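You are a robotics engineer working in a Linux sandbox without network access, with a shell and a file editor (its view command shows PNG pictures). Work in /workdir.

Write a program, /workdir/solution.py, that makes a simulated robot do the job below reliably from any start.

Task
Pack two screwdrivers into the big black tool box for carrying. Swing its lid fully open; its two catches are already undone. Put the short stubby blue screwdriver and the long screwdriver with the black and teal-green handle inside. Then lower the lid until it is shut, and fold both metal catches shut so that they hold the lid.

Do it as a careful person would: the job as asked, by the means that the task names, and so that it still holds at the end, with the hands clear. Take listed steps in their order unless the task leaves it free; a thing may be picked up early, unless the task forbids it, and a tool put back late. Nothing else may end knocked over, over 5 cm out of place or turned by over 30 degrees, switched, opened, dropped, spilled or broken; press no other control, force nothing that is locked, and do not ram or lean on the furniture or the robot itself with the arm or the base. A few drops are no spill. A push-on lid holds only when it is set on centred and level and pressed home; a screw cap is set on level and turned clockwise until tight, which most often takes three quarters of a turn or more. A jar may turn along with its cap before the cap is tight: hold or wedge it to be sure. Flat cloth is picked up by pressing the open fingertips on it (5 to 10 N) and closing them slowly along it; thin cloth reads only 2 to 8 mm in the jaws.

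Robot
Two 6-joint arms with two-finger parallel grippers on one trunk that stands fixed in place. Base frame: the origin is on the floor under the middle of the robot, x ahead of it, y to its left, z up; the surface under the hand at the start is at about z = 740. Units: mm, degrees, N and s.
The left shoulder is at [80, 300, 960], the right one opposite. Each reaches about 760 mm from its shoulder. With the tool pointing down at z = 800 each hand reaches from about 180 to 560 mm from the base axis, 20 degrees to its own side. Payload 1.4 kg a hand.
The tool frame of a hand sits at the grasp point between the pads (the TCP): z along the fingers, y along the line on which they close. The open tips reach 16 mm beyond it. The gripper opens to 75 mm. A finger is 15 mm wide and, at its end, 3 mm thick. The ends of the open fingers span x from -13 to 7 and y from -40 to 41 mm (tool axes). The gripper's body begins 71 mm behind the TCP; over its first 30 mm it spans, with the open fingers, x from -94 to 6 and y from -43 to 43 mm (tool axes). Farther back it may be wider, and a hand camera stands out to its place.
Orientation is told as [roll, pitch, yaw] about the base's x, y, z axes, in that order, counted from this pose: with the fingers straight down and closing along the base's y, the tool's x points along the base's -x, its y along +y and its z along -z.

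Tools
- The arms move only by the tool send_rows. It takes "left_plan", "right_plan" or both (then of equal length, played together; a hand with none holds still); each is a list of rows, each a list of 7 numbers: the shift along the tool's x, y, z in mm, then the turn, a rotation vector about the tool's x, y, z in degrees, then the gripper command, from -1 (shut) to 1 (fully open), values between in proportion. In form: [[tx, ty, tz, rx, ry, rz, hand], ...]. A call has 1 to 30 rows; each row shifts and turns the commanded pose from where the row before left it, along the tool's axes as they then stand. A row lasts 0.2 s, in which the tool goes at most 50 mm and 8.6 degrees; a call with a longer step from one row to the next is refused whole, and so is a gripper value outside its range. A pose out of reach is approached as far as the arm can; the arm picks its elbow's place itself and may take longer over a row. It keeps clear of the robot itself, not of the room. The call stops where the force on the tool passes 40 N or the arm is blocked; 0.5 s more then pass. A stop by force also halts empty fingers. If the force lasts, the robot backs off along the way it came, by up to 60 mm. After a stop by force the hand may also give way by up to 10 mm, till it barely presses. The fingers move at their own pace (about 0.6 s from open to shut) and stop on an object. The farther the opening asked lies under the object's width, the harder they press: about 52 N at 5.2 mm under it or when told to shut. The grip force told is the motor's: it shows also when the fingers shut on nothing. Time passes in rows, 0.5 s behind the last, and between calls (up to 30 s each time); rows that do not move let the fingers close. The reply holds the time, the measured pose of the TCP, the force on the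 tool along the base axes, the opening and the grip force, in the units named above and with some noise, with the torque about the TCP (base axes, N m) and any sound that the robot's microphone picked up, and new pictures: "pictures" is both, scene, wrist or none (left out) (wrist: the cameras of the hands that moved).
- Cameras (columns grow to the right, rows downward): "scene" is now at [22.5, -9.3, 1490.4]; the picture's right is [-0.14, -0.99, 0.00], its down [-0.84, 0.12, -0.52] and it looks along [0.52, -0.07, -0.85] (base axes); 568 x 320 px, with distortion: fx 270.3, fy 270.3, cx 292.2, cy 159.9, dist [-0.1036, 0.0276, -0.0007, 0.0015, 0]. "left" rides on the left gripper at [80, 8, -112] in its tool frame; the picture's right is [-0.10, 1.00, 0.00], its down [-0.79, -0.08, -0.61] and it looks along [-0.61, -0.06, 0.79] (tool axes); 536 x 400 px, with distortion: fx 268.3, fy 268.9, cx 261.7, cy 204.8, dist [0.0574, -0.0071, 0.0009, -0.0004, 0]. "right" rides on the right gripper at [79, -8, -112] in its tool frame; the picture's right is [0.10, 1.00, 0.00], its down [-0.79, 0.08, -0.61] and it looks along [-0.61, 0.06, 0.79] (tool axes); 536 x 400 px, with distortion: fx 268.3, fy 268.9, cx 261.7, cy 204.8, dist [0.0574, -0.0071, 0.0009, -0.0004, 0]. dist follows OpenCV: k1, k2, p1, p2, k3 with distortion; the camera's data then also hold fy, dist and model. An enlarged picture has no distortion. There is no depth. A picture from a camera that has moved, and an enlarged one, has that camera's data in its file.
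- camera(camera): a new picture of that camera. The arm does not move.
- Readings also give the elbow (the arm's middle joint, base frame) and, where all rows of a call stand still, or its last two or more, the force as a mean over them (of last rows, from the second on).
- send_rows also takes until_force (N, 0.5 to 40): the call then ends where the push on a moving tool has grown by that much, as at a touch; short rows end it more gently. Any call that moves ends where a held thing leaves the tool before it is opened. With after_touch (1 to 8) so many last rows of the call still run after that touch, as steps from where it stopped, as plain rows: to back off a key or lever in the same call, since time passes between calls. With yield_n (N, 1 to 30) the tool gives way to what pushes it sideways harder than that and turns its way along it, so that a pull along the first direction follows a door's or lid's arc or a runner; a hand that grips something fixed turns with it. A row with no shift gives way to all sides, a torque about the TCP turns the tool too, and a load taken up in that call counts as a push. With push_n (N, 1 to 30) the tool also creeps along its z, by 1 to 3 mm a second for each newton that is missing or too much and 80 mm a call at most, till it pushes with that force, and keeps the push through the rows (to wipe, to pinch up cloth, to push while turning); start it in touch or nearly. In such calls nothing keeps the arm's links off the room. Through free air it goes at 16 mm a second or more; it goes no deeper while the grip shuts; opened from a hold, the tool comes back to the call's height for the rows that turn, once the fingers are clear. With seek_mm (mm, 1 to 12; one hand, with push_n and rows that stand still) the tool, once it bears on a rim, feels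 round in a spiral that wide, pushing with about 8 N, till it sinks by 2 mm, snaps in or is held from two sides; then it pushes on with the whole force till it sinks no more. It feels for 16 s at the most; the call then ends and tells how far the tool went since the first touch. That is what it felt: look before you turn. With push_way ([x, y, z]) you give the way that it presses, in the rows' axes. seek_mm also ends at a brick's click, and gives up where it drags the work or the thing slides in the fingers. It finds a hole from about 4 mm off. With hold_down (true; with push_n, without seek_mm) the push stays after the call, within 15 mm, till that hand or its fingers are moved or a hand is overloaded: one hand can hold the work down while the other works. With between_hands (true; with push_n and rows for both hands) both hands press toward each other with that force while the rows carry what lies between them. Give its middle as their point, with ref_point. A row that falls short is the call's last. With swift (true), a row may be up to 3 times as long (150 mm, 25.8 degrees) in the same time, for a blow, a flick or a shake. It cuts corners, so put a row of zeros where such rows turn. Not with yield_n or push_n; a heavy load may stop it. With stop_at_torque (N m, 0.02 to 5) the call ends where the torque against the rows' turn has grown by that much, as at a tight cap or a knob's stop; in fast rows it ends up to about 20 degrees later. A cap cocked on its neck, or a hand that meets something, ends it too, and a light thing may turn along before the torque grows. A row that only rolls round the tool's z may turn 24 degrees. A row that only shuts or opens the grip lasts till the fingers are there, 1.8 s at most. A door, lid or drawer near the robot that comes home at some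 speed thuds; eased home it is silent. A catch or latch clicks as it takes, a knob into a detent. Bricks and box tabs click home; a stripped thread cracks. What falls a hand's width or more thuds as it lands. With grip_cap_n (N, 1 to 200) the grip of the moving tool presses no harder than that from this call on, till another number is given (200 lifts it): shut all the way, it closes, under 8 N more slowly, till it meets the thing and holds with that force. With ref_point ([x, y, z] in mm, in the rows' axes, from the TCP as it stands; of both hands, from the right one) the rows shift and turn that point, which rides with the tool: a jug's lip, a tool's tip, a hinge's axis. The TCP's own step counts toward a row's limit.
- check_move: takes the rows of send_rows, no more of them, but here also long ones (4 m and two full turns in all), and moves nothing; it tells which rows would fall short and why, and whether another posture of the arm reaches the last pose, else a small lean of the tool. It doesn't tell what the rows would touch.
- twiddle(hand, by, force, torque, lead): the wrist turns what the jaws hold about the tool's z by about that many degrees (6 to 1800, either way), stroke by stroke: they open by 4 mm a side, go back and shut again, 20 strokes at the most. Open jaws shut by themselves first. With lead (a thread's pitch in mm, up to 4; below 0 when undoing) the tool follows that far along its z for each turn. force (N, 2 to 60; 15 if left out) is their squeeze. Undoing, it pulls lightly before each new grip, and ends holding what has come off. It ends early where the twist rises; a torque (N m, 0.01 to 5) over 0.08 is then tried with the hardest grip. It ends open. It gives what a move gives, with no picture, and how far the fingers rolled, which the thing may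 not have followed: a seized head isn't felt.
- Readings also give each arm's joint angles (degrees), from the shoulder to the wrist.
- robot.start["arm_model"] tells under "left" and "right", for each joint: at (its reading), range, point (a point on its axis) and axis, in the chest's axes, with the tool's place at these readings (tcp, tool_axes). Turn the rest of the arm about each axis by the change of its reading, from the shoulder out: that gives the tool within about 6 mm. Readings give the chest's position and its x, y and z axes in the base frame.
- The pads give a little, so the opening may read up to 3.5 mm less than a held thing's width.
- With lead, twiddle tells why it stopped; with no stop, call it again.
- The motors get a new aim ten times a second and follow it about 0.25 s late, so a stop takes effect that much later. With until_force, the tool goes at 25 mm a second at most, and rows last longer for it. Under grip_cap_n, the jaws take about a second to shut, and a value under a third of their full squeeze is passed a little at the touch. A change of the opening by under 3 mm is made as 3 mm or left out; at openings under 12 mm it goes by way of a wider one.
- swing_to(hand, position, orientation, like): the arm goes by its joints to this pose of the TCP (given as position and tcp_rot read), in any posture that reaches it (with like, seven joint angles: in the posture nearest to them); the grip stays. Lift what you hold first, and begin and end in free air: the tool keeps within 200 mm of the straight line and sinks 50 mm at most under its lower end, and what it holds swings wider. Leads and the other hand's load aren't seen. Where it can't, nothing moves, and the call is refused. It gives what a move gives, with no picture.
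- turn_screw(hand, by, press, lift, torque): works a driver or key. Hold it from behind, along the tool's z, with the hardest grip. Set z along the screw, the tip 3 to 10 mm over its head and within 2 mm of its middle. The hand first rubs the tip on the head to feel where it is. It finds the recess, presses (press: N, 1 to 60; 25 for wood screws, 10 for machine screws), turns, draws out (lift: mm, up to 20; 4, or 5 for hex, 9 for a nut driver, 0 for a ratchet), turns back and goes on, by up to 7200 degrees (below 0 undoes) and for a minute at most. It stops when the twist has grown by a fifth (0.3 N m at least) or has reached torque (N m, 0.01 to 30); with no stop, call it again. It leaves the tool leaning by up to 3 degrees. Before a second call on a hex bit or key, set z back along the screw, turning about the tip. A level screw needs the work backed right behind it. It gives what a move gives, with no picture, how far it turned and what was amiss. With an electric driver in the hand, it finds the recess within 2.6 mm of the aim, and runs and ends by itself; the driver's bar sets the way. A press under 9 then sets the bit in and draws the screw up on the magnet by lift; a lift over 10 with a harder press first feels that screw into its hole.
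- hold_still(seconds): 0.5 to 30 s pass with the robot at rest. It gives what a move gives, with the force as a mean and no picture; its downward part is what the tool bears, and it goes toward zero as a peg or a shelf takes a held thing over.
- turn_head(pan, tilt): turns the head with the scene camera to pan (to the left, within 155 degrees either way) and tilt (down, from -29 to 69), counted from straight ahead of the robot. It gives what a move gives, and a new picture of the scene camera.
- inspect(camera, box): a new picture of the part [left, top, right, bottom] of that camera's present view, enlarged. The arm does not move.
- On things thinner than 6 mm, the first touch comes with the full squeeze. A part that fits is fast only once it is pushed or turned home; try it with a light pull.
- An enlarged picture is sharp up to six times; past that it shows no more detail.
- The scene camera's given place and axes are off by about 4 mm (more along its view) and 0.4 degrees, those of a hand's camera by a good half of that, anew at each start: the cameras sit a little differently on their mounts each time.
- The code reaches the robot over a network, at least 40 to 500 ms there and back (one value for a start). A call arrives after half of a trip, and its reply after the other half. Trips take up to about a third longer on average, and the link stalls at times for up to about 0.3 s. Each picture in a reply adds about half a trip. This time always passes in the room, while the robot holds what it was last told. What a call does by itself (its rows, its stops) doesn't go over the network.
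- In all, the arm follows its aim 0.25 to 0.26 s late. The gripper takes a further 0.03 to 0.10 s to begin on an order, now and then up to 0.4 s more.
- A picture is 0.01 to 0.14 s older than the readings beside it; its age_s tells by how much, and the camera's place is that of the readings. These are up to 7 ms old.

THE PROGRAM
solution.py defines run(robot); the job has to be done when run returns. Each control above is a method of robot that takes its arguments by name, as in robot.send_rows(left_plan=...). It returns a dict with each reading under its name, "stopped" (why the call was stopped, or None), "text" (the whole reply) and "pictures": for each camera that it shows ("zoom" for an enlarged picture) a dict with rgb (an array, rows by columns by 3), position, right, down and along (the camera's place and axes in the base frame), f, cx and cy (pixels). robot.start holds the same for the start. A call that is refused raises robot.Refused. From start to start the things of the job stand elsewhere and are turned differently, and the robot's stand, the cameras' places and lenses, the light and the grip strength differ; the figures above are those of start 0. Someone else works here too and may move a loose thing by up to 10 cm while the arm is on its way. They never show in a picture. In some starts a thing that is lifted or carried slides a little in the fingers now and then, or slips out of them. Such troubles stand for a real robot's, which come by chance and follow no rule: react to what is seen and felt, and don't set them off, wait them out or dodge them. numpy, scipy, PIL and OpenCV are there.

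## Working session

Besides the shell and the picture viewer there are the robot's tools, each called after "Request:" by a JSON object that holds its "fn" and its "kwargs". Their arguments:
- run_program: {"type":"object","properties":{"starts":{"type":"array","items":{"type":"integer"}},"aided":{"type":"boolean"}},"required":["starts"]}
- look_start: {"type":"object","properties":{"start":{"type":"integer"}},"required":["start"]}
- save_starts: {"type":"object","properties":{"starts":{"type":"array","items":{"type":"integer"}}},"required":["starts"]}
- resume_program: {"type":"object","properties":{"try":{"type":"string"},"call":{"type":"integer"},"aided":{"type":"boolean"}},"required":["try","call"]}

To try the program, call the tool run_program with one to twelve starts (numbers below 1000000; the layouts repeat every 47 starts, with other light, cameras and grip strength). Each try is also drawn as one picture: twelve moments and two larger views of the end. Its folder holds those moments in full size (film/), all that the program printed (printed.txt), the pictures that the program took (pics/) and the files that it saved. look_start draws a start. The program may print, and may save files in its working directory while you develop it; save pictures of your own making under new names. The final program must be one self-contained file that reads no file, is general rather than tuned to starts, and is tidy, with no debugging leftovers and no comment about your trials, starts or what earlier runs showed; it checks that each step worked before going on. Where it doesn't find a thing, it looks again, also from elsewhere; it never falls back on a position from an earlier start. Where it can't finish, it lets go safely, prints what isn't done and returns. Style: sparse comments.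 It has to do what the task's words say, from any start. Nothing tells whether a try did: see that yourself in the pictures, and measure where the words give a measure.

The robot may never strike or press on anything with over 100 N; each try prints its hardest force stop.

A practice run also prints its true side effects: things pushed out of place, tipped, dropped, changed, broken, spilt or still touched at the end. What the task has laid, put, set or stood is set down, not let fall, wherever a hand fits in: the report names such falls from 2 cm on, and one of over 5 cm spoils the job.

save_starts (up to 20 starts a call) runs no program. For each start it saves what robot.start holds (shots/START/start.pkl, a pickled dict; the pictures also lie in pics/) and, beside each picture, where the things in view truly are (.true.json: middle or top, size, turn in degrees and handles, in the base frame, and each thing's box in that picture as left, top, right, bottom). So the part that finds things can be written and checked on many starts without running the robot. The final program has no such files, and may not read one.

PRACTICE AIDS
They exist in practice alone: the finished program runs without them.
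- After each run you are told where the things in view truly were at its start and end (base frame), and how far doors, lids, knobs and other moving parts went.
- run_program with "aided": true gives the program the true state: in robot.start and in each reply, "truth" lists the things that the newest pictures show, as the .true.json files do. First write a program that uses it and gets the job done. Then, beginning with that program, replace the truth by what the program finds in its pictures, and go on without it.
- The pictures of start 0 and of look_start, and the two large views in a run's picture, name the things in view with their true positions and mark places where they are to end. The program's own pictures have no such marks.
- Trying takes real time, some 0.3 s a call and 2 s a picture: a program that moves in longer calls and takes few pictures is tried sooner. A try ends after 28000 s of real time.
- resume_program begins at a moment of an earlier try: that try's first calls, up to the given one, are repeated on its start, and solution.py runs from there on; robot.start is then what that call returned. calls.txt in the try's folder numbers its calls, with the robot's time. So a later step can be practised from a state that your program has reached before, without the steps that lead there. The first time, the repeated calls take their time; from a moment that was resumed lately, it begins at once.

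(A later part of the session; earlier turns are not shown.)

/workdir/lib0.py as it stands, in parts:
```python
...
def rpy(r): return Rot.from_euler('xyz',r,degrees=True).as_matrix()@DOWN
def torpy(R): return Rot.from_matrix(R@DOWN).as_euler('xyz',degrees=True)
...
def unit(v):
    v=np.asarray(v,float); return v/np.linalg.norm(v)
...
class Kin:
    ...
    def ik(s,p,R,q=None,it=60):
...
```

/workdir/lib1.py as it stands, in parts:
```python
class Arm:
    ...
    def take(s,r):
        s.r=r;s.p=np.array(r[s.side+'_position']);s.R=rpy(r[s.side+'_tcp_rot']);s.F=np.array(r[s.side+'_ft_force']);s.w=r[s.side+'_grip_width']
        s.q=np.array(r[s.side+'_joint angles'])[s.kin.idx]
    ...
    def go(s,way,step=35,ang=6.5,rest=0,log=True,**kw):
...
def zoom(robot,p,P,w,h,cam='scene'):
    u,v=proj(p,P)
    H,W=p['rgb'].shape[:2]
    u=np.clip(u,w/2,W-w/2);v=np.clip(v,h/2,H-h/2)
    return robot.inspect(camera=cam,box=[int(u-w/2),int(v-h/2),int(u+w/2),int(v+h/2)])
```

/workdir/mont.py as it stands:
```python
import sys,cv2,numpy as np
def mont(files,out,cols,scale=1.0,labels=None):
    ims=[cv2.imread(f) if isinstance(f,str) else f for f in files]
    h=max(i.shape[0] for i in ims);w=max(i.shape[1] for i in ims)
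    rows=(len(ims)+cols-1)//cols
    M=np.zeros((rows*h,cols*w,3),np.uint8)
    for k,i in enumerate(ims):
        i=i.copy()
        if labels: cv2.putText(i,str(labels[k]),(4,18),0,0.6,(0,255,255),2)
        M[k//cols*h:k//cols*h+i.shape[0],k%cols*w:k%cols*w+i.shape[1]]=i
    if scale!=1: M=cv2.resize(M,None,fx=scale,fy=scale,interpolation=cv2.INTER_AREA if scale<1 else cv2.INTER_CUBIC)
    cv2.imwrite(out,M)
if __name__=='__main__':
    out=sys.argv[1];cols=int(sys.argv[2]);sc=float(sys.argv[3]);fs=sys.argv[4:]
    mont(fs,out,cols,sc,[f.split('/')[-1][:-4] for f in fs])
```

Request:
{"fn": "run_program", "kwargs": {"starts": [0], "aided": true}}

```text
start 0: the program ran to its end; ended at 31 s after 23 calls; force stops 0; side effects: none; picture: runs/006_start0/film.png
truly, at the start (base frame, mm): tool box lid middle [629.0, 75.0, 896.0], turned to -0.0 degrees (shut 0.0, open 105.0); stubby screwdriver middle [660.0, -140.0, 755.0], turned 90.0 degrees; tool box middle [629.0, 80.0, 801.0], turned 0.0 degrees; screwdriver middle [526.0, -227.0, 756.0], turned 94.0 degrees; tool box left catch middle [519.0, -47.0, 835.0], turned to 60.0 degrees (shut 0.0, open 60.0); tool box right catch middle [739.0, -47.0, 835.0], turned to 60.0 degrees (shut 0.0, open 60.0); dusting brush middle [455.0, 320.0, 748.0], turned -178.0 degrees; washer bag middle [498.0, -310.0, 748.0]; washer middle [490.0, -275.0, 741.0], turned 90.0 degrees; sponge middle [420.0, 420.0, 756.0]; washer middle [501.0, -287.0, 741.0], turned 90.0 degrees; warranty leaflet middle [435.0, -151.0, 740.0], its own corners [[481.0, -213.0, 740.0], [478.0, -88.0, 740.0], [388.0, -90.0, 740.0], [391.0, -215.0, 741.0]], 100% lying open; fan connector middle [552.0, -335.0, 743.0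], turned 173.0 degrees; fan lead middle [583.0, -272.0, 742.0]; computer middle [529.0, -536.0, 922.0], turned 85.0 degrees; case fan rotor middle [642.0, -307.0, 753.0], turned to -0.0 degrees (shut 0.0, open 360.0)
truly, at the end (base frame, mm): tool box lid middle [629.0, 75.0, 896.0], turned to -0.0 degrees (shut 0.0, open 105.0); stubby screwdriver middle [660.0, -140.0, 755.0], turned 90.0 degrees; tool box middle [629.0, 80.0, 801.0], turned 0.0 degrees; screwdriver middle [526.0, -227.0, 756.0], turned 94.0 degrees; tool box left catch middle [519.0, -47.0, 835.0], turned to 60.0 degrees (shut 0.0, open 60.0); tool box right catch middle [739.0, -47.0, 835.0], turned to 60.0 degrees (shut 0.0, open 60.0); dusting brush middle [455.0, 320.0, 748.0], turned -178.0 degrees; front radiator screw middle [622.0, -418.0, 989.0], turned to 720.0 degrees (shut 720.0, open 0.0); central radiator screw middle [510.0, -408.0, 989.0], turned to 720.0 degrees (shut 720.0, open 0.0); sponge middle [420.0, 420.0, 756.0]; fan lead middle [583.0, -272.0, 742.0]; case fan rotor middle [642.0, -307.0, 753.0], turned to -0.0 degrees (shut 0.0, open 360.0); case fan middle [642.0, -307.0, 752.0], turned 118.0 degrees; washer bag middle [498.0, -310.0, 748.0]; warranty leaflet middle [435.0, -151.0, 740.0], its own corners [[481.0, -213.0, 740.0], [478.0, -88.0, 740.0], [388.0, -90.0, 740.0], [391.0, -215.0, 741.0]], 100% lying open; spray bottle middle [425.0, 575.0, 875.0], turned 110.0 degrees
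truly, parts that move: tool box lid turns from 0 (shut) to 105 (open) degrees: -0 at the start, -0 to -0 on the way, -0 at the end; tool box left catch turns from 0 (shut) to 60 (open) degrees: 60 at the start, 60 to 60 on the way, 60 at the end; tool box right catch turns from 0 (shut) to 60 (open) degrees: 60 at the start, 60 to 60 on the way, 60 at the end; case fan rotor turns from 0 (shut) to 360 (open) degrees: -0 at the start, -0 to -0 on the way, -0 at the end; front radiator screw turns from 720 (shut) to 0 (open) degrees: 720 at the start, 720 to 720 on the way, 720 at the end; central radiator screw turns from 720 (shut) to 0 (open) degrees: 720 at the start, 720 to 720 on the way, 720 at the end
 -0.6 -1.4] w 74.9 q [ 7.2 26.  72.7 81.2 89.7  7. ] 
right t 5.8 cmd [ 400. -250.  981.] err [-0.5 -0.8 -1.6] [0.2 0.1 0.2] F [-2.7 -0.8 -1.7] w 74.9 q [ 7.2 26.  72.7 81.4 89.7  7. ] 
time_s: 5.8
left_position: [398.3, 301.4, 886.0]
left_tcp_rot: [-0.1, -0.4, 0.0]
left_ft_force: [-0.2, 0.9, -0.3]
left_moment: [0.03, 0.0, -0.02]
left_grip_width: 74.9
left_finger_force: 0.0
left_joint angles: [-0.3, 26.6, 0.0, 93.2, 59.9, 89.9, -0.3]
left_elbow: [198.1, 301.0, 1196.0]
right_position: [399.5, -250.8, 979.4]
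right_tcp_rot: [0.2, 0.1, 0.2]
right_ft_force: [-2.7, -0.8, -1.7]
right_moment: [0.02, -0.05, 0.0]
right_grip_width: 74.9
right_finger_force: 0.1
right_joint angles: [7.2, 26.0, 0.0, 72.7, 81.4, 89.7, 7.0]
right_elbow: [195.0, -283.0, 1197.0]
right joints allow a turn about the tool's z of: [110.0, -130.0]
chest position: [-0.1, 0.1, 960.1]
chest axes: [[1.0, 0.0, 0.0], [0.0, 1.0, 0.0], [0.0, 0.0, 1.0]]
head pan, tilt: [0.0, 51.9]
right t 6.6 cmd [ 400. -250.  982.] err [-0.6 -0.7 -1.9] [0.2 0.1 0.2] F [-0.7 -1.  -2.2] w 74.9 q [ 7.2 26.  72.5 81.6 89.7  7. ] 
right t 7.4 cmd [ 400. -250.  983.] err [ 0.  -0.7 -0.8] [ 0.3 -0.1  0.2] F [-4.3 -0.8 -3.5] w 74.9 q [ 7.2 26.  72.  81.9 89.7  7. ] 
right t 8.2 cmd [ 400. -250.  984.] err [ 0.1 -0.7 -1.8] [ 0.3 -0.1  0.2] F [-2.9 -1.1 -1.3] w 74.9 q [ 7.2 26.  72.  81.9 89.7  7. ] 
right t 10.5 cmd [ 520. -120.  930.] err [ 3.3 -6.   4.2] [ 0.7 -2.3 -3.1] F [-7.8 -3.6 -1.4] w 74.9 q [ 21.3  61.2  21.4  85.7  86.8 -20.4] 
right t 12.3 cmd [ 560. -110.  900.] err [-7.4 -9.9  6.2] [-0.3  0.2 -2.6] F [-7.6 -1.7 -2. ] w 74.9 q [ 19.1  58.8  33.   72.5  78.  -36.6] 
right t 13.3 cmd [ 560.    0. 1000.] err [  -9.2 -120.5  -73. ] [-8.1  6.6 12.4] F [-3.5 -2.1  0.9] w 74.9 q [ 19.1  65.   15.8  83.6  78.  -36.6] 
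right t 16.7 cmd [ 560. -100. 1050.] err [  20.2 -106.7  -66.4] [-8.1  7.  13. ] F [ 2.9  0.7 -1.4] w 74.9 q [  5.7  17.1 122.6 -40.3  73.3  -8.6] 
right t 20.7 cmd [ 560. -100. 1050.] err [  19.7 -107.7  -58.8] [-8.3  6.3 12.6] F [1.3 0.  1.5] w 74.9 q [ -1.5  23.5 122.6 -47.   66.6  80.1] 
right t 27.5 cmd [ 560. -100. 1050.] err [  20.  -108.5  -59.1] [-7.4  6.3 12.5] F [-0.1 -0.1  3.2] w 0.0 q [ 11.3  20.8 130.5 -53.1  79.2 -96.9] 
left t 29.1 cmd [560. 200. 980.] err [-112.8  101.4    4.2] [ 4.1  7.3 59.8] F [-9.9  0.3 -5.2] w 74.9 q [-0.2 36.2 55.5 86.3 89.9 -0.3] 
left t 30.9 cmd [500. 260. 880.] err [-155.7   17.9   16.9] [ 5.4  9.6 59.8] F [3.4 0.3 0. ] w 74.9 q [  4.9   7.1 115.4  49.1  95.7  19. ]
```

```bash
cd /workdir; head -8 runs/006_start0/printed.txt; cut -c1-250 runs/006_start0/calls.txt; python3 mont.py v/a.png 3 1 $(ls runs/006_start0/pics/*.png | tail -n +5)
```

```text
right t 2.6 cmd [ 400. -250.  980.] err [-0.2 -0.8 -0.9] [0.3 0.1 0.2] F [-4.8 -0.9 -3.8] w 74.9 q [ 7.2 26.  72.8 81.3 89.7  7. ] 
right t 3.4 cmd [ 400. -250.  980.] err [ 0.  -0.9 -0.8] [0.3 0.  0.2] F [-3.6 -0.6 -2.9] w 74.9 q [ 7.2 26.  72.8 81.2 89.7  7. ] 
right t 4.2 cmd [ 400. -250.  980.] err [ 0.  -0.9 -0.8] [0.3 0.  0.2] F [-3.1 -0.9 -1.7] w 74.9 q [ 7.2 26.  72.8 81.2 89.7  7. ] 
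right t 5.0 cmd [ 400. -250.  980.] err [ 0.  -0.9 -0.8] [0.3 0.  0.2] F [-3.1 -0.6 -1.4] w 74.9 q [ 7.2 26.  72.7 81.2 89.7  7. ] 
right t 5.8 cmd [ 400. -250.  981.] err [-0.5 -0.8 -1.6] [0.2 0.1 0.2] F [-2.7 -0.8 -1.7] w 74.9 q [ 7.2 26.  72.7 81.4 89.7  7. ] 
time_s: 5.8
left_position: [398.3, 301.4, 886.0]
left_tcp_rot: [-0.1, -0.4, 0.0]
1 1.2 s turn_head
2 2.6 s send_rows
3 3.4 s send_rows
4 4.2 s send_rows
5 5.0 s send_rows
6 5.8 s send_rows
7 6.6 s send_rows
8 7.4 s send_rows
9 8.2 s send_rows
10 10.5 s send_rows
11 10.6 s inspect
12 12.3 s send_rows
13 12.4 s inspect
14 13.3 s send_rows
15 13.5 s inspect
16 16.7 s send_rows
17 16.9 s inspect
18 20.7 s send_rows
19 20.9 s inspect
20 27.5 s send_rows
21 27.7 s inspect
22 29.1 s send_rows
23 30.9 s send_rows
```

View /workdir/v/a.png

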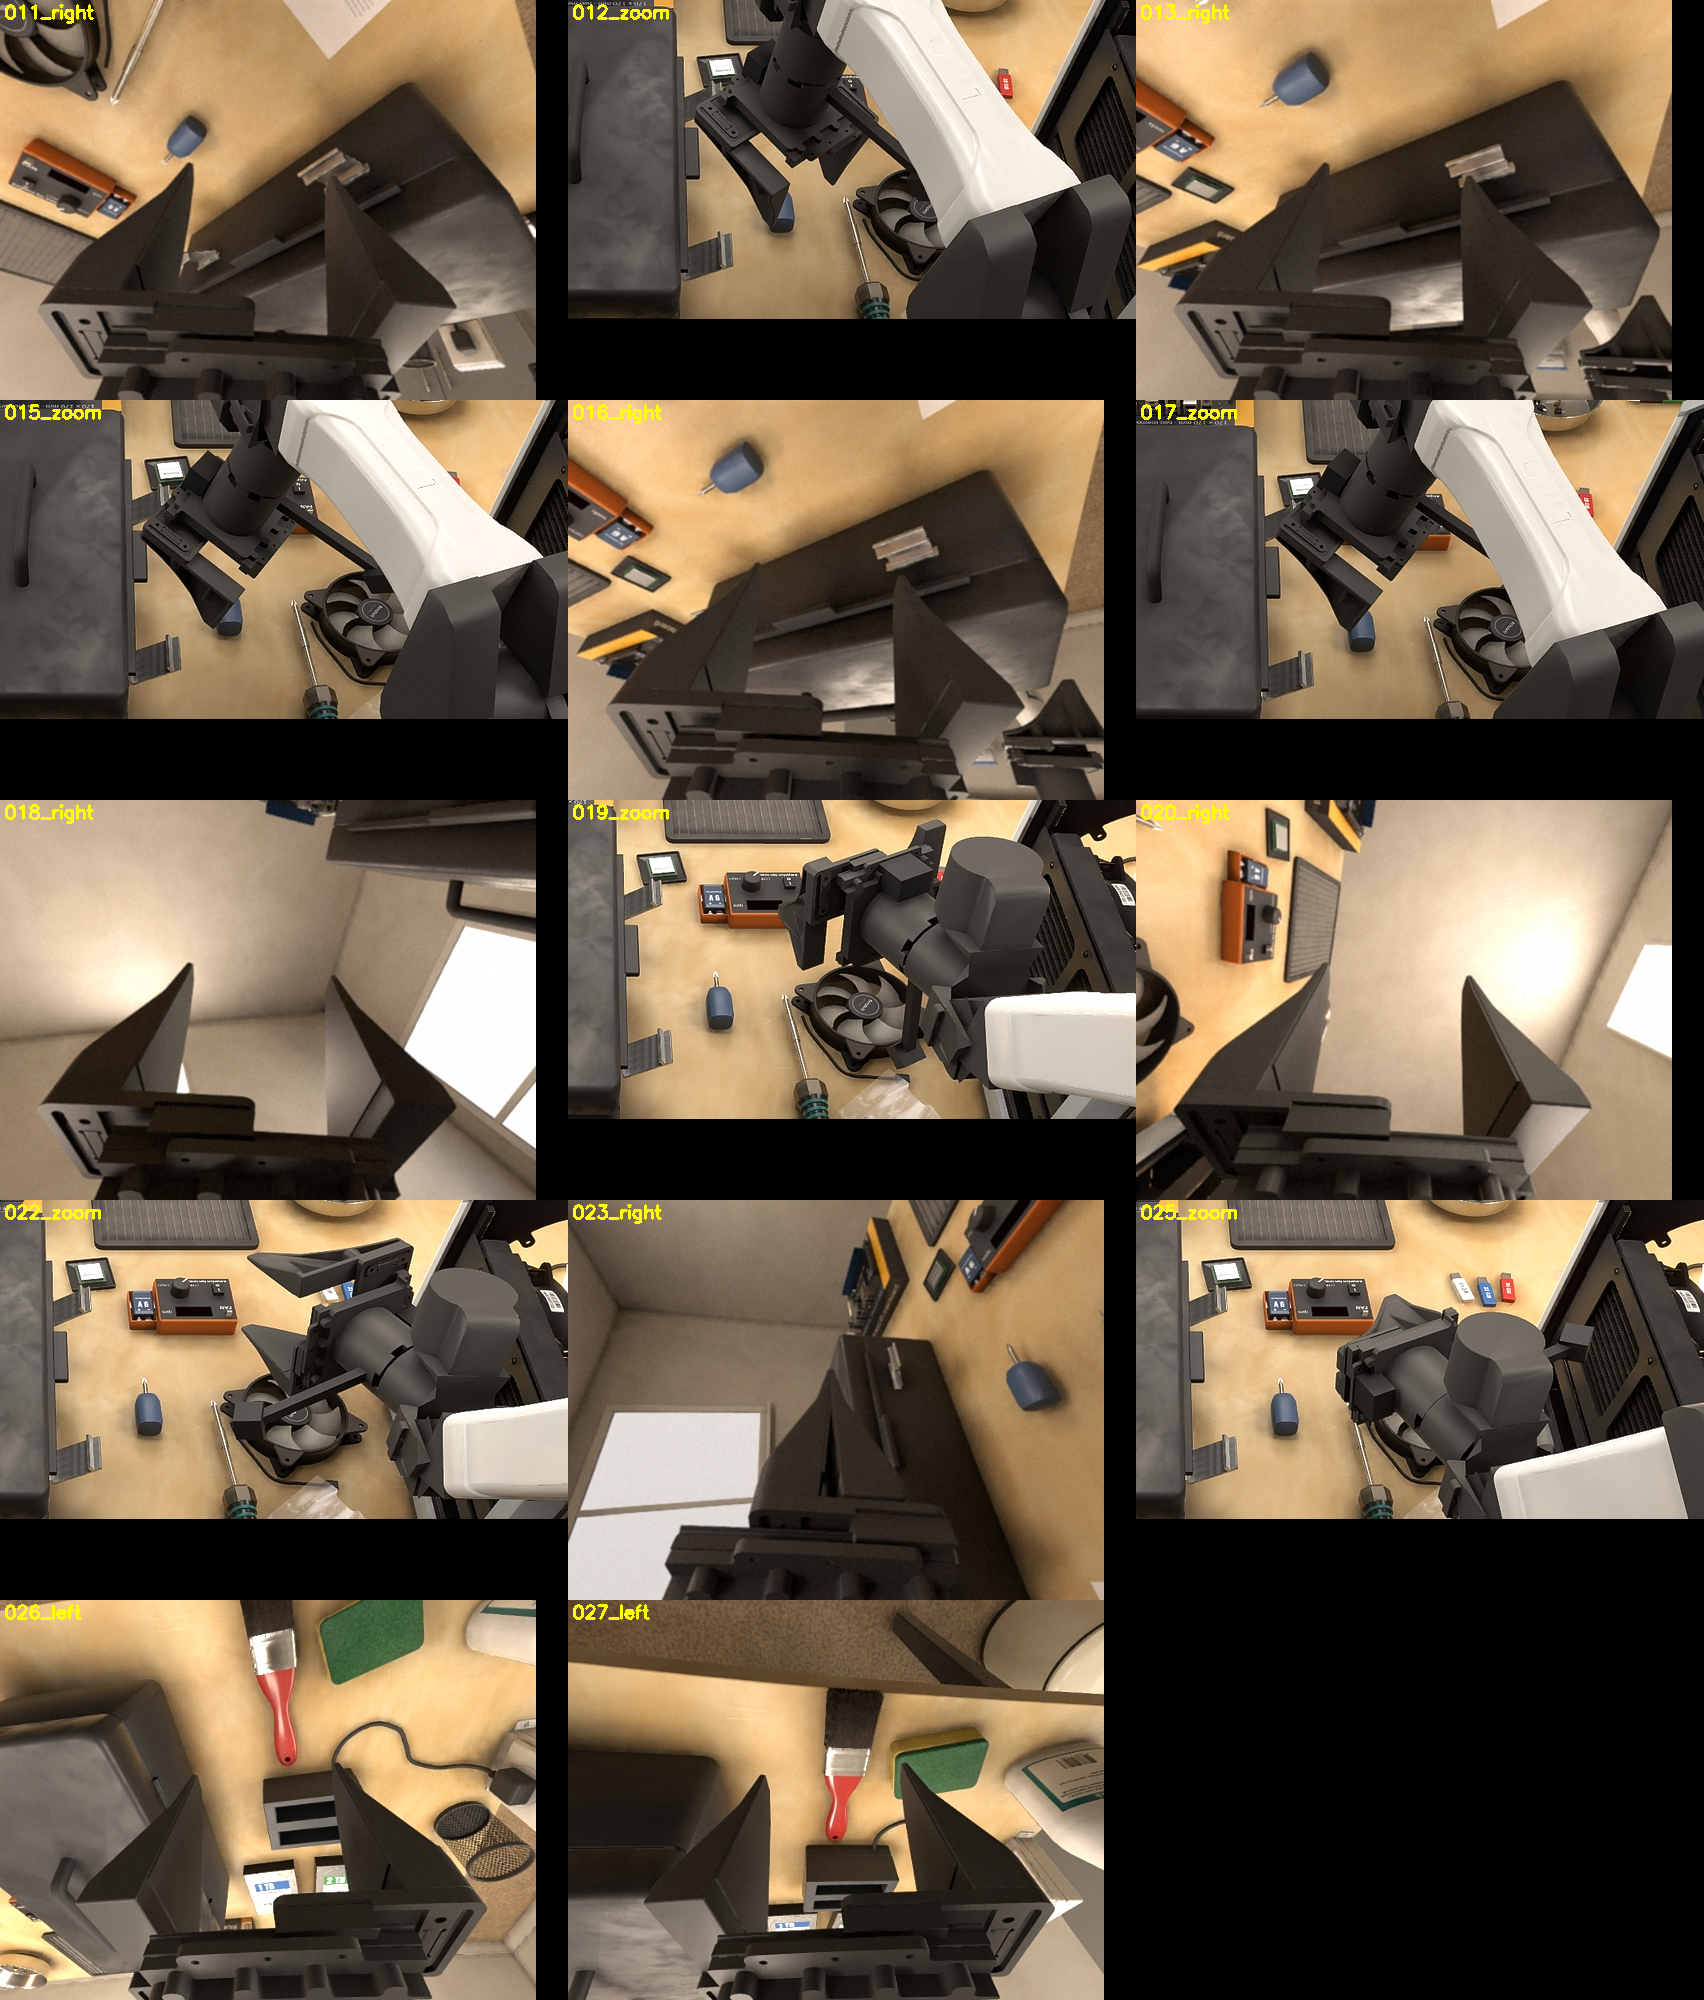

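```bash
cd /workdir; cat > dbg.py <<'E'
import json,cv2,numpy as np,glob
def load(f):
    f=f.replace('.png','')
    p=json.load(open(f+'.json'))
    p={k:(np.array(v) if isinstance(v,list) else v) for k,v in p.items()}
    p['rgb']=cv2.imread(f+'.png')[...,::-1].copy()
    return p
def project(p,P):
    P=np.atleast_2d(np.array(P,float));d=P-p['position'];z=d@p['along']
    x=d@p['right']/z;y=d@p['down']/z
    if p.get('dist') is not None:
        k1,k2,p1,p2,k3=p['dist'];r=x*x+y*y;g=1+k1*r+k2*r*r+k3*r**3
        x,y=x*g+2*p1*x*y+p2*(r+2*x*x),y*g+p1*(r+2*y*y)+2*p2*x*y
    return np.c_[p['cx']+p['f']*x,p['cy']+p.get('fy',p['f'])*y]
def truth(i):
    T={}
    for c in ['scene','left','right']:
        for t in json.load(open(f'shots/{i}/pics/000_{c}.true.json'))['things']: T.setdefault(t['name'],t)
    return T
def draw(p,polys,sc=1,col=(0,255,0),im=None):
    if im is None: im=cv2.resize(p['rgb'][...,::-1],None,fx=sc,fy=sc,interpolation=cv2.INTER_CUBIC)
    for P in polys:
        P=np.array(P,float).reshape(-1,3)
        if len(P)>1: P=np.concatenate([np.linspace(a,b,12) for a,b in zip(P[:-1],P[1:])])
        ok=((P-p['position'])@p['along'])>20
        if not ok.any(): continue
        uv=(project(p,P[ok])+0.5)*sc-0.5
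        uv=uv[(np.abs(uv)<5000).all(1)]
        if len(uv)==1: cv2.circle(im,tuple(np.round(uv[0]).astype(int)),3,col,1)
        elif len(uv): cv2.polylines(im,[np.round(uv*16).astype(np.int32)],False,col,1,cv2.LINE_AA,4)
    return im
E
python3 - <<'E'
from dbg import *; from mont import mont
T=truth(0)
c=np.array([629,80,0])
def rect(z,a=200,b=100): return [c+[-a,-b,z],c+[a,-b,z],c+[a,b,z],c+[-a,b,z],c+[-a,-b,z]]
L=T['warranty leaflet']['corners']
polys=[rect(740),rect(863),rect(900),L+L[:1],[T['stubby screwdriver']['centre']],T['tool box left catch']['handles'],T['tool box right catch']['handles'],T['tool box lid']['handles'],[[564,80,922],[694,80,922]]]
ims=[draw(load('runs/006_start0/pics/'+f),polys,1.5) for f in ['000_right','011_right','013_right','016_right','026_left']]+[draw(load('runs/005_start0/pics/002_zoom'),polys,1.5)]
mont(ims,'v/a.png',2)
E
```

```text
(no output)
```

View /workdir/v/a.png

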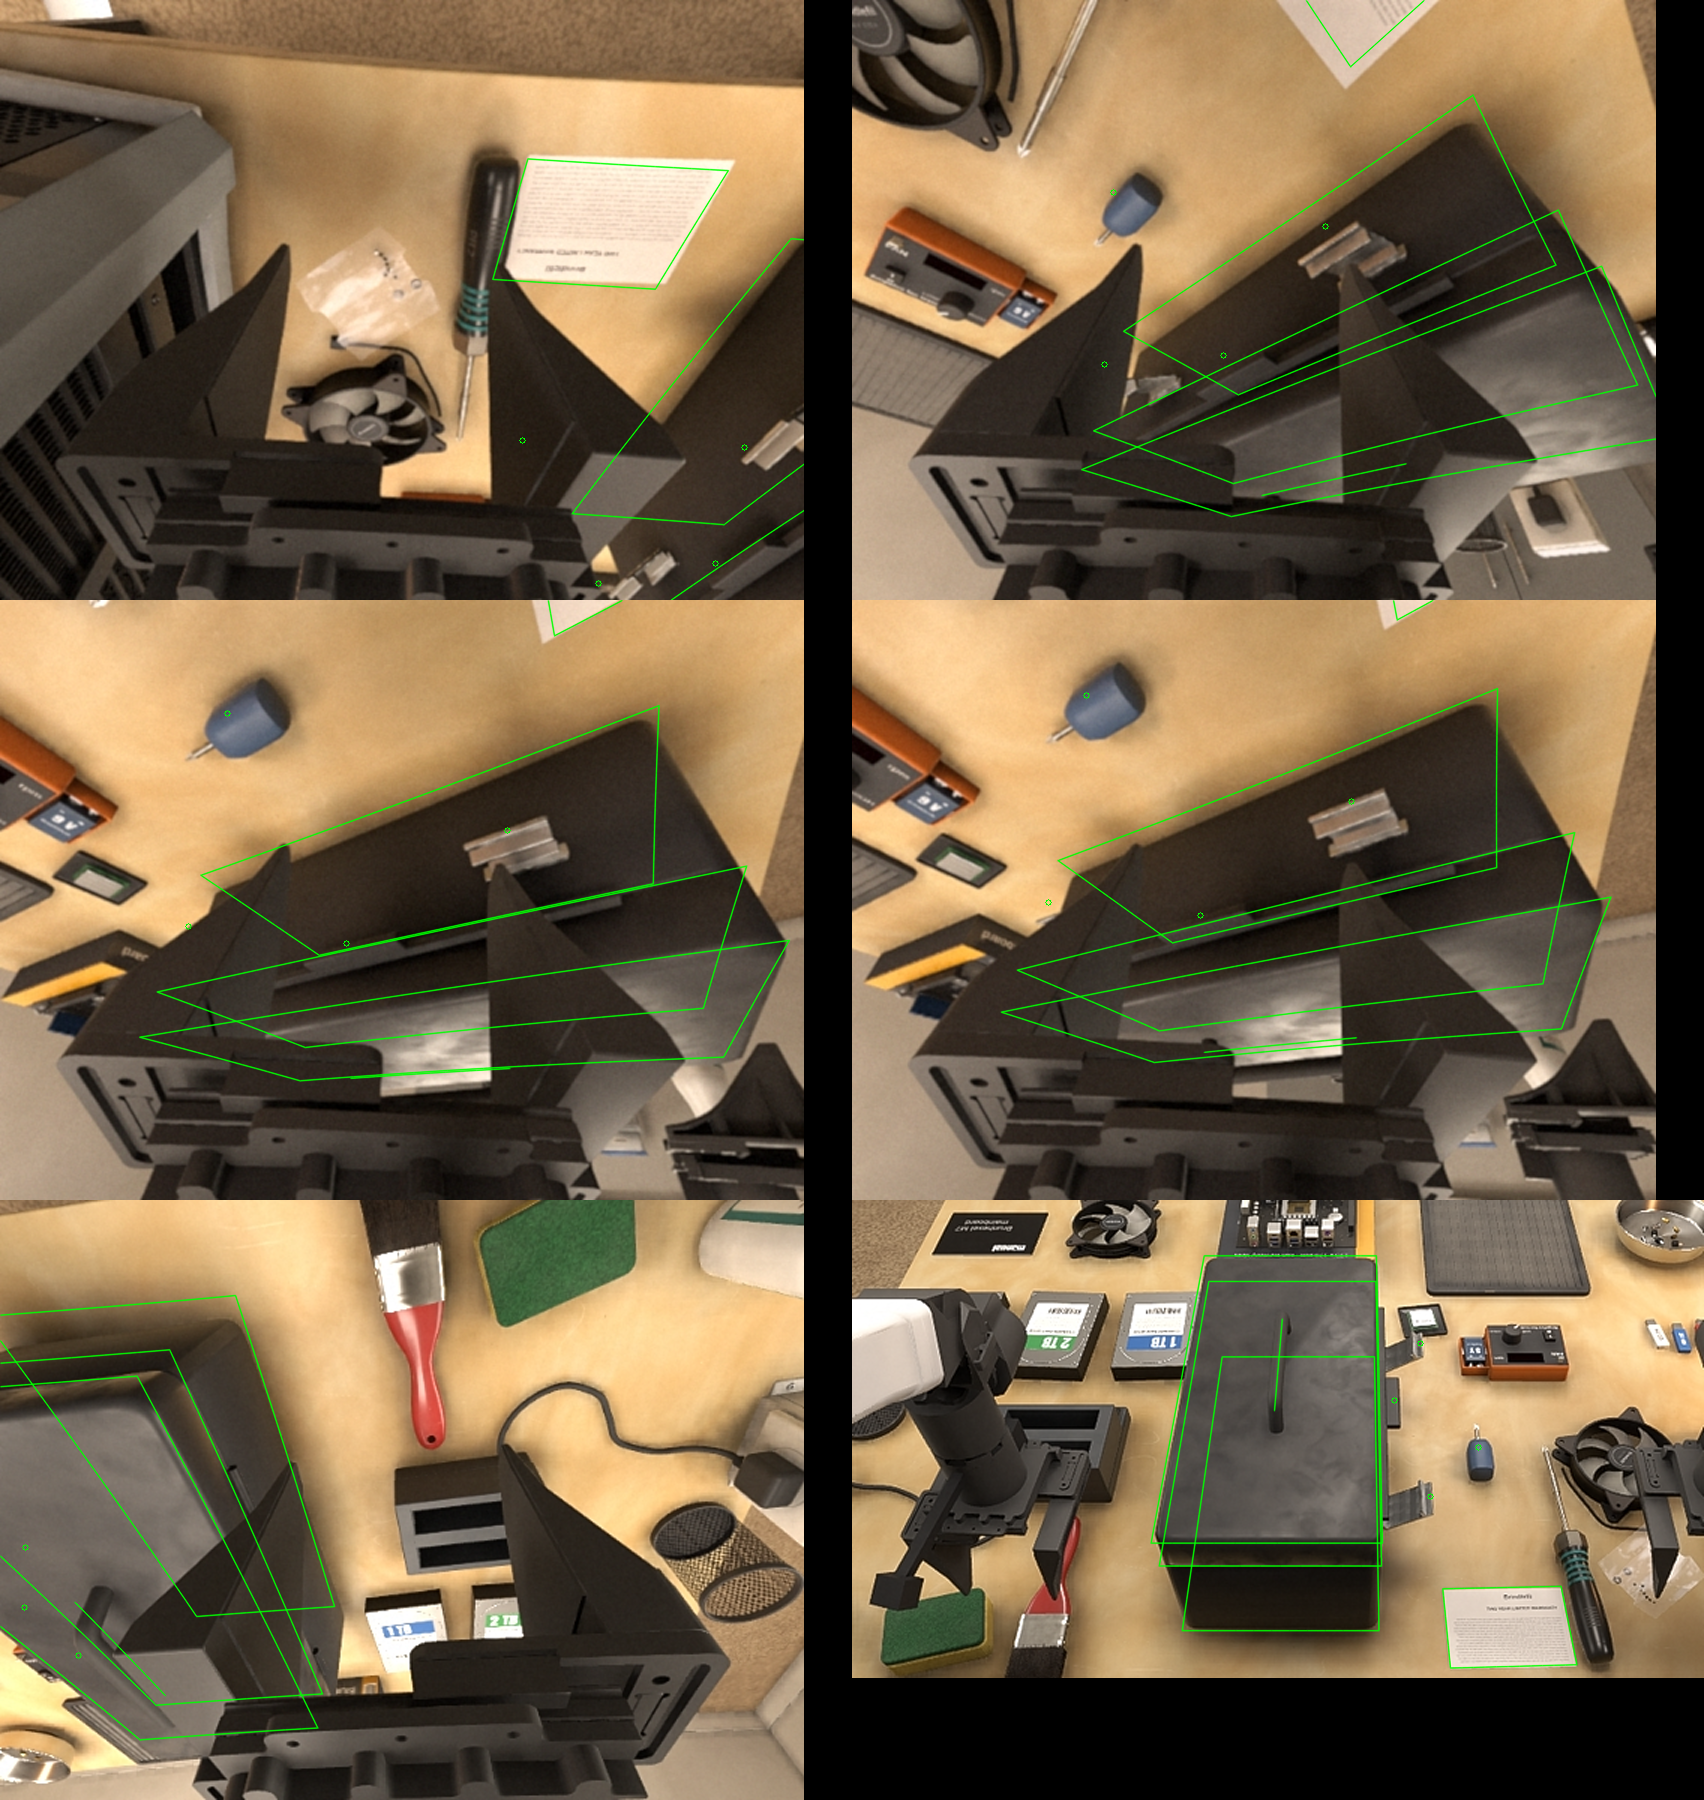

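```bash
cd /workdir; cat > x.py <<'E'
def run(robot):
    r=robot.turn_head(pan=0,tilt=48);p=r['pictures']['scene']
    A=Arm(robot,'right')
    print(robot.check_move(right_plan=[[0,0,0,0,0,0,1]])['text'])
    r=robot.check_move(right_plan=[[0,0,-100,0,0,0,1],[0,0,-200,0,0,0,1]]);print(r)
    A.go([([380,-250,1000],rpy([0,-20,0]))])
    P=np.array([340,40,1080.]);d=unit(P-p['position'])
    z=unit(np.cross([0,0,1],d))
    import pickle
    for name,R in [('y',np.c_[np.cross(d,z),d,z]),('x',np.c_[d,np.cross(z,d),z]),('y2',np.c_[np.cross(-d,z),-d,z])]:
        q,e=A.kin.ik(P,R,A.q,200);print(name,q,e)
        if e>1: continue
        try: r=robot.swing_to(hand='right',position=list(P),orientation=list(torpy(R)))
        except robot.Refused as ex: print(ex);continue
        A.take(r);A.cp,A.cR=P,R
        for g in (1,-1):
            A.g=g;r=A.go([(P,R)],rest=5)
            r=zoom(robot,p,A.p-A.R[:,2]*90-A.R[:,0]*20,200,150)
            pickle.dump((r['pictures']['zoom'],A.p,A.R),open(f'grip_{name}_{g}.pkl','wb'))
    r=A.go([(P+[0,0,600],R)]);print(r['text'])
E
cat lib0.py lib1.py x.py > solution.py
```

```text
(no output)
```

Request:
{"fn": "run_program", "kwargs": {"starts": [0]}}

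```text
start 0: the program ran to its end; ended at 17 s after 15 calls; force stops 0; side effects: none; picture: runs/007_start0/film.png
truly, at the start (base frame, mm): tool box lid middle [629.0, 75.0, 896.0], turned to -0.0 degrees (shut 0.0, open 105.0); stubby screwdriver middle [660.0, -140.0, 755.0], turned 90.0 degrees; tool box middle [629.0, 80.0, 801.0], turned 0.0 degrees; screwdriver middle [526.0, -227.0, 756.0], turned 94.0 degrees; tool box left catch middle [519.0, -47.0, 835.0], turned to 60.0 degrees (shut 0.0, open 60.0); tool box right catch middle [739.0, -47.0, 835.0], turned to 60.0 degrees (shut 0.0, open 60.0); dusting brush middle [455.0, 320.0, 748.0], turned -178.0 degrees; washer bag middle [498.0, -310.0, 748.0]; washer middle [490.0, -275.0, 741.0], turned 90.0 degrees; sponge middle [420.0, 420.0, 756.0]; washer middle [501.0, -287.0, 741.0], turned 90.0 degrees; warranty leaflet middle [435.0, -151.0, 740.0], its own corners [[481.0, -213.0, 740.0], [478.0, -88.0, 740.0], [388.0, -90.0, 740.0], [391.0, -215.0, 741.0]], 100% lying open; fan connector middle [552.0, -335.0, 743.0], turned 173.0 degrees; fan lead middle [583.0, -272.0, 742.0]; computer middle [529.0, -536.0, 922.0], turned 85.0 degrees; case fan rotor middle [642.0, -307.0, 753.0], turned to -0.0 degrees (shut 0.0, open 360.0)
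truly, at the end (base frame, mm): tool box lid middle [629.0, 75.0, 896.0], turned to -0.0 degrees (shut 0.0, open 105.0); stubby screwdriver middle [660.0, -140.0, 755.0], turned 90.0 degrees; tool box middle [629.0, 80.0, 801.0], turned 0.0 degrees; screwdriver middle [526.0, -227.0, 756.0], turned 94.0 degrees; tool box left catch middle [519.0, -47.0, 835.0], turned to 60.0 degrees (shut 0.0, open 60.0); tool box right catch middle [739.0, -47.0, 835.0], turned to 60.0 degrees (shut 0.0, open 60.0); dusting brush middle [455.0, 320.0, 748.0], turned -178.0 degrees; sponge middle [420.0, 420.0, 756.0]; spray bottle middle [425.0, 575.0, 875.0], turned 110.0 degrees; drive dock middle [656.0, 350.0, 773.0], turned 90.0 degrees; dock cord middle [574.0, 487.0, 746.0]; dock plug middle [610.0, 607.0, 806.0], turned 0.0 degrees
truly, parts that move: tool box lid turns from 0 (shut) to 105 (open) degrees: -0 at the start, -0 to -0 on the way, -0 at the end; tool box left catch turns from 0 (shut) to 60 (open) degrees: 60 at the start, 60 to 60 on the way, 60 at the end; tool box right catch turns from 0 (shut) to 60 (open) degrees: 60 at the start, 60 to 60 on the way, 60 at the end; case fan rotor turns from 0 (shut) to 360 (open) degrees: -0 at the start, -0 to -0 on the way, -0 at the end
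every row is in reach
{'stopped': None, 'text': 'right hand would fall short: row 2 (row 2: joint 4 at its end (1 is at the shoulder); short by 174.0 mm and 0.0 degrees; no clear posture reaches the last pose from here)', 'right hand would fall short': 'row 2 (row 2: joint 4 at its end (1 is at the shoulder); short by 174.0 mm and 0.0 degrees; no clear posture reaches the last pose from here)', 'pictures': {}}
right t 2.9 cmd [ 380. -250. 1000.] err [ 1.1 -0.4 -3.6] [0.4 0.7 0. ] F [5.1 1.2 1. ] w 74.9 q [ 8.9  3.4 97.2 60.3 92.6  8.5] 
y [ 30.17723631  26.43884815 134.96487087 -70.58329599  22.21713039
 118.        ] 411.5083189159628
x [ 31.88241418   0.73709428 128.51677528 -39.24774768  24.4245475
 -36.10021435] 0.0013657023846929013
right t 6.1 cmd [ 340.   40. 1080.] err [ 3.1  1.2 -1.2] [-0.   0.4 -0.7] F [ 2.1  1.2 -0.5] w 74.9 q [ 31.9   1.3 128.2 -39.5  25.1 -35.7] 
right t 8.5 cmd [ 340.   40. 1080.] err [ 2.9  0.9 -1.3] [-0.   0.2 -0.6] F [2.5 2.7 0. ] w 0.0 q [ 31.9   1.2 128.3 -39.5  24.9 -35.9] 
y2 [ 28.06503568  13.43695906 116.39296434 -39.78913161  20.60310752
  53.86631366] 0.040309243911994475
right t 12.2 cmd [ 340.   40. 1080.] err [-2.4 -0.2  0.1] [ 0.  -0.2 -0.1] F [-2.9 -0.7 -0.4] w 74.2 q [ 28.3  12.9 117.  -40.   20.9  53.8] 
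right t 14.5 cmd [ 340.   40. 1080.] err [-2.3 -0.2  0.2] [ 0.  -0.2 -0.2] F [-2.8 -0.6 -0.5] w 0.0 q [ 28.3  12.9 117.  -40.   20.9  53.8] 
right t 17.1 cmd [ 340.   40. 1680.] err [  -0.9   -0.8 -316.8] [ 0.2 -0.5 -0. ] F [-3.3 -1.5 -3.7] w 0.0 q [28.  30.4 20.7 38.5 20.6 53.8] 
time_s: 17.1
left_position: [398.3, 301.3, 886.1]
left_tcp_rot: [-0.1, -0.4, 0.0]
left_ft_force: [0.5, 0.0, 1.0]
left_moment: [0.0, 0.01, -0.02]
left_grip_width: 74.9
left_finger_force: 0.0
left_joint angles: [-0.3, 26.6, 0.0, 93.2, 59.9, 89.9, -0.3]
left_elbow: [198.1, 301.0, 1196.0]
right_position: [339.1, 39.2, 1363.2]
right_tcp_rot: [90.2, -36.6, 7.3]
right_ft_force: [-3.3, -1.5, -3.7]
right_moment: [0.11, -0.08, 0.02]
right_grip_width: 0.0
right_finger_force: 39.1
right_joint angles: [28.0, 30.4, 0.0, 20.7, 38.5, 20.6, 53.8]
right_elbow: [195.0, -228.0, 1187.9]
right hand out of reach, approached as far as the arm can: row 9 (row 9: the arm is stretched; short by 17.0 mm and 0.0 degrees)
right joints allow a turn about the tool's z of: [60.0, 0.0]
chest position: [-0.1, 0.1, 960.1]
chest axes: [[1.0, 0.0, 0.0], [0.0, 1.0, 0.0], [0.0, 0.0, 1.0]]
head pan, tilt: [-0.1, 48.1]
```

```bash
cd /workdir; ls runs/007_start0; python3 - <<'E'
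from dbg import *; from mont import mont
import pickle
ims=[]
for n in ['x_1','x_-1','y2_1','y2_-1']:
    p,P,R=pickle.load(open(f'runs/007_start0/grip_{n}.pkl','rb'))
    p=dict(p);p['rgb']=(255*(p['rgb']/255.)**0.6).astype(np.uint8)
    k=1 if n[0]=='x' else 0
    polys=[]
    for a in range(-100,101,50): polys.append([P+R[:,k]*a+R[:,2]*z for z in (-300,50)])
    for z in range(-300,51,50): polys.append([P+R[:,k]*a+R[:,2]*z for a in (-100,100)])
    ims.append(draw(p,polys,1.6))
mont(ims,'v/a.png',2)
E
```

```text
calls.txt
film
film.png
grip_x_-1.pkl
grip_x_1.pkl
grip_y2_-1.pkl
grip_y2_1.pkl
pics
printed.txt
solution.py
```

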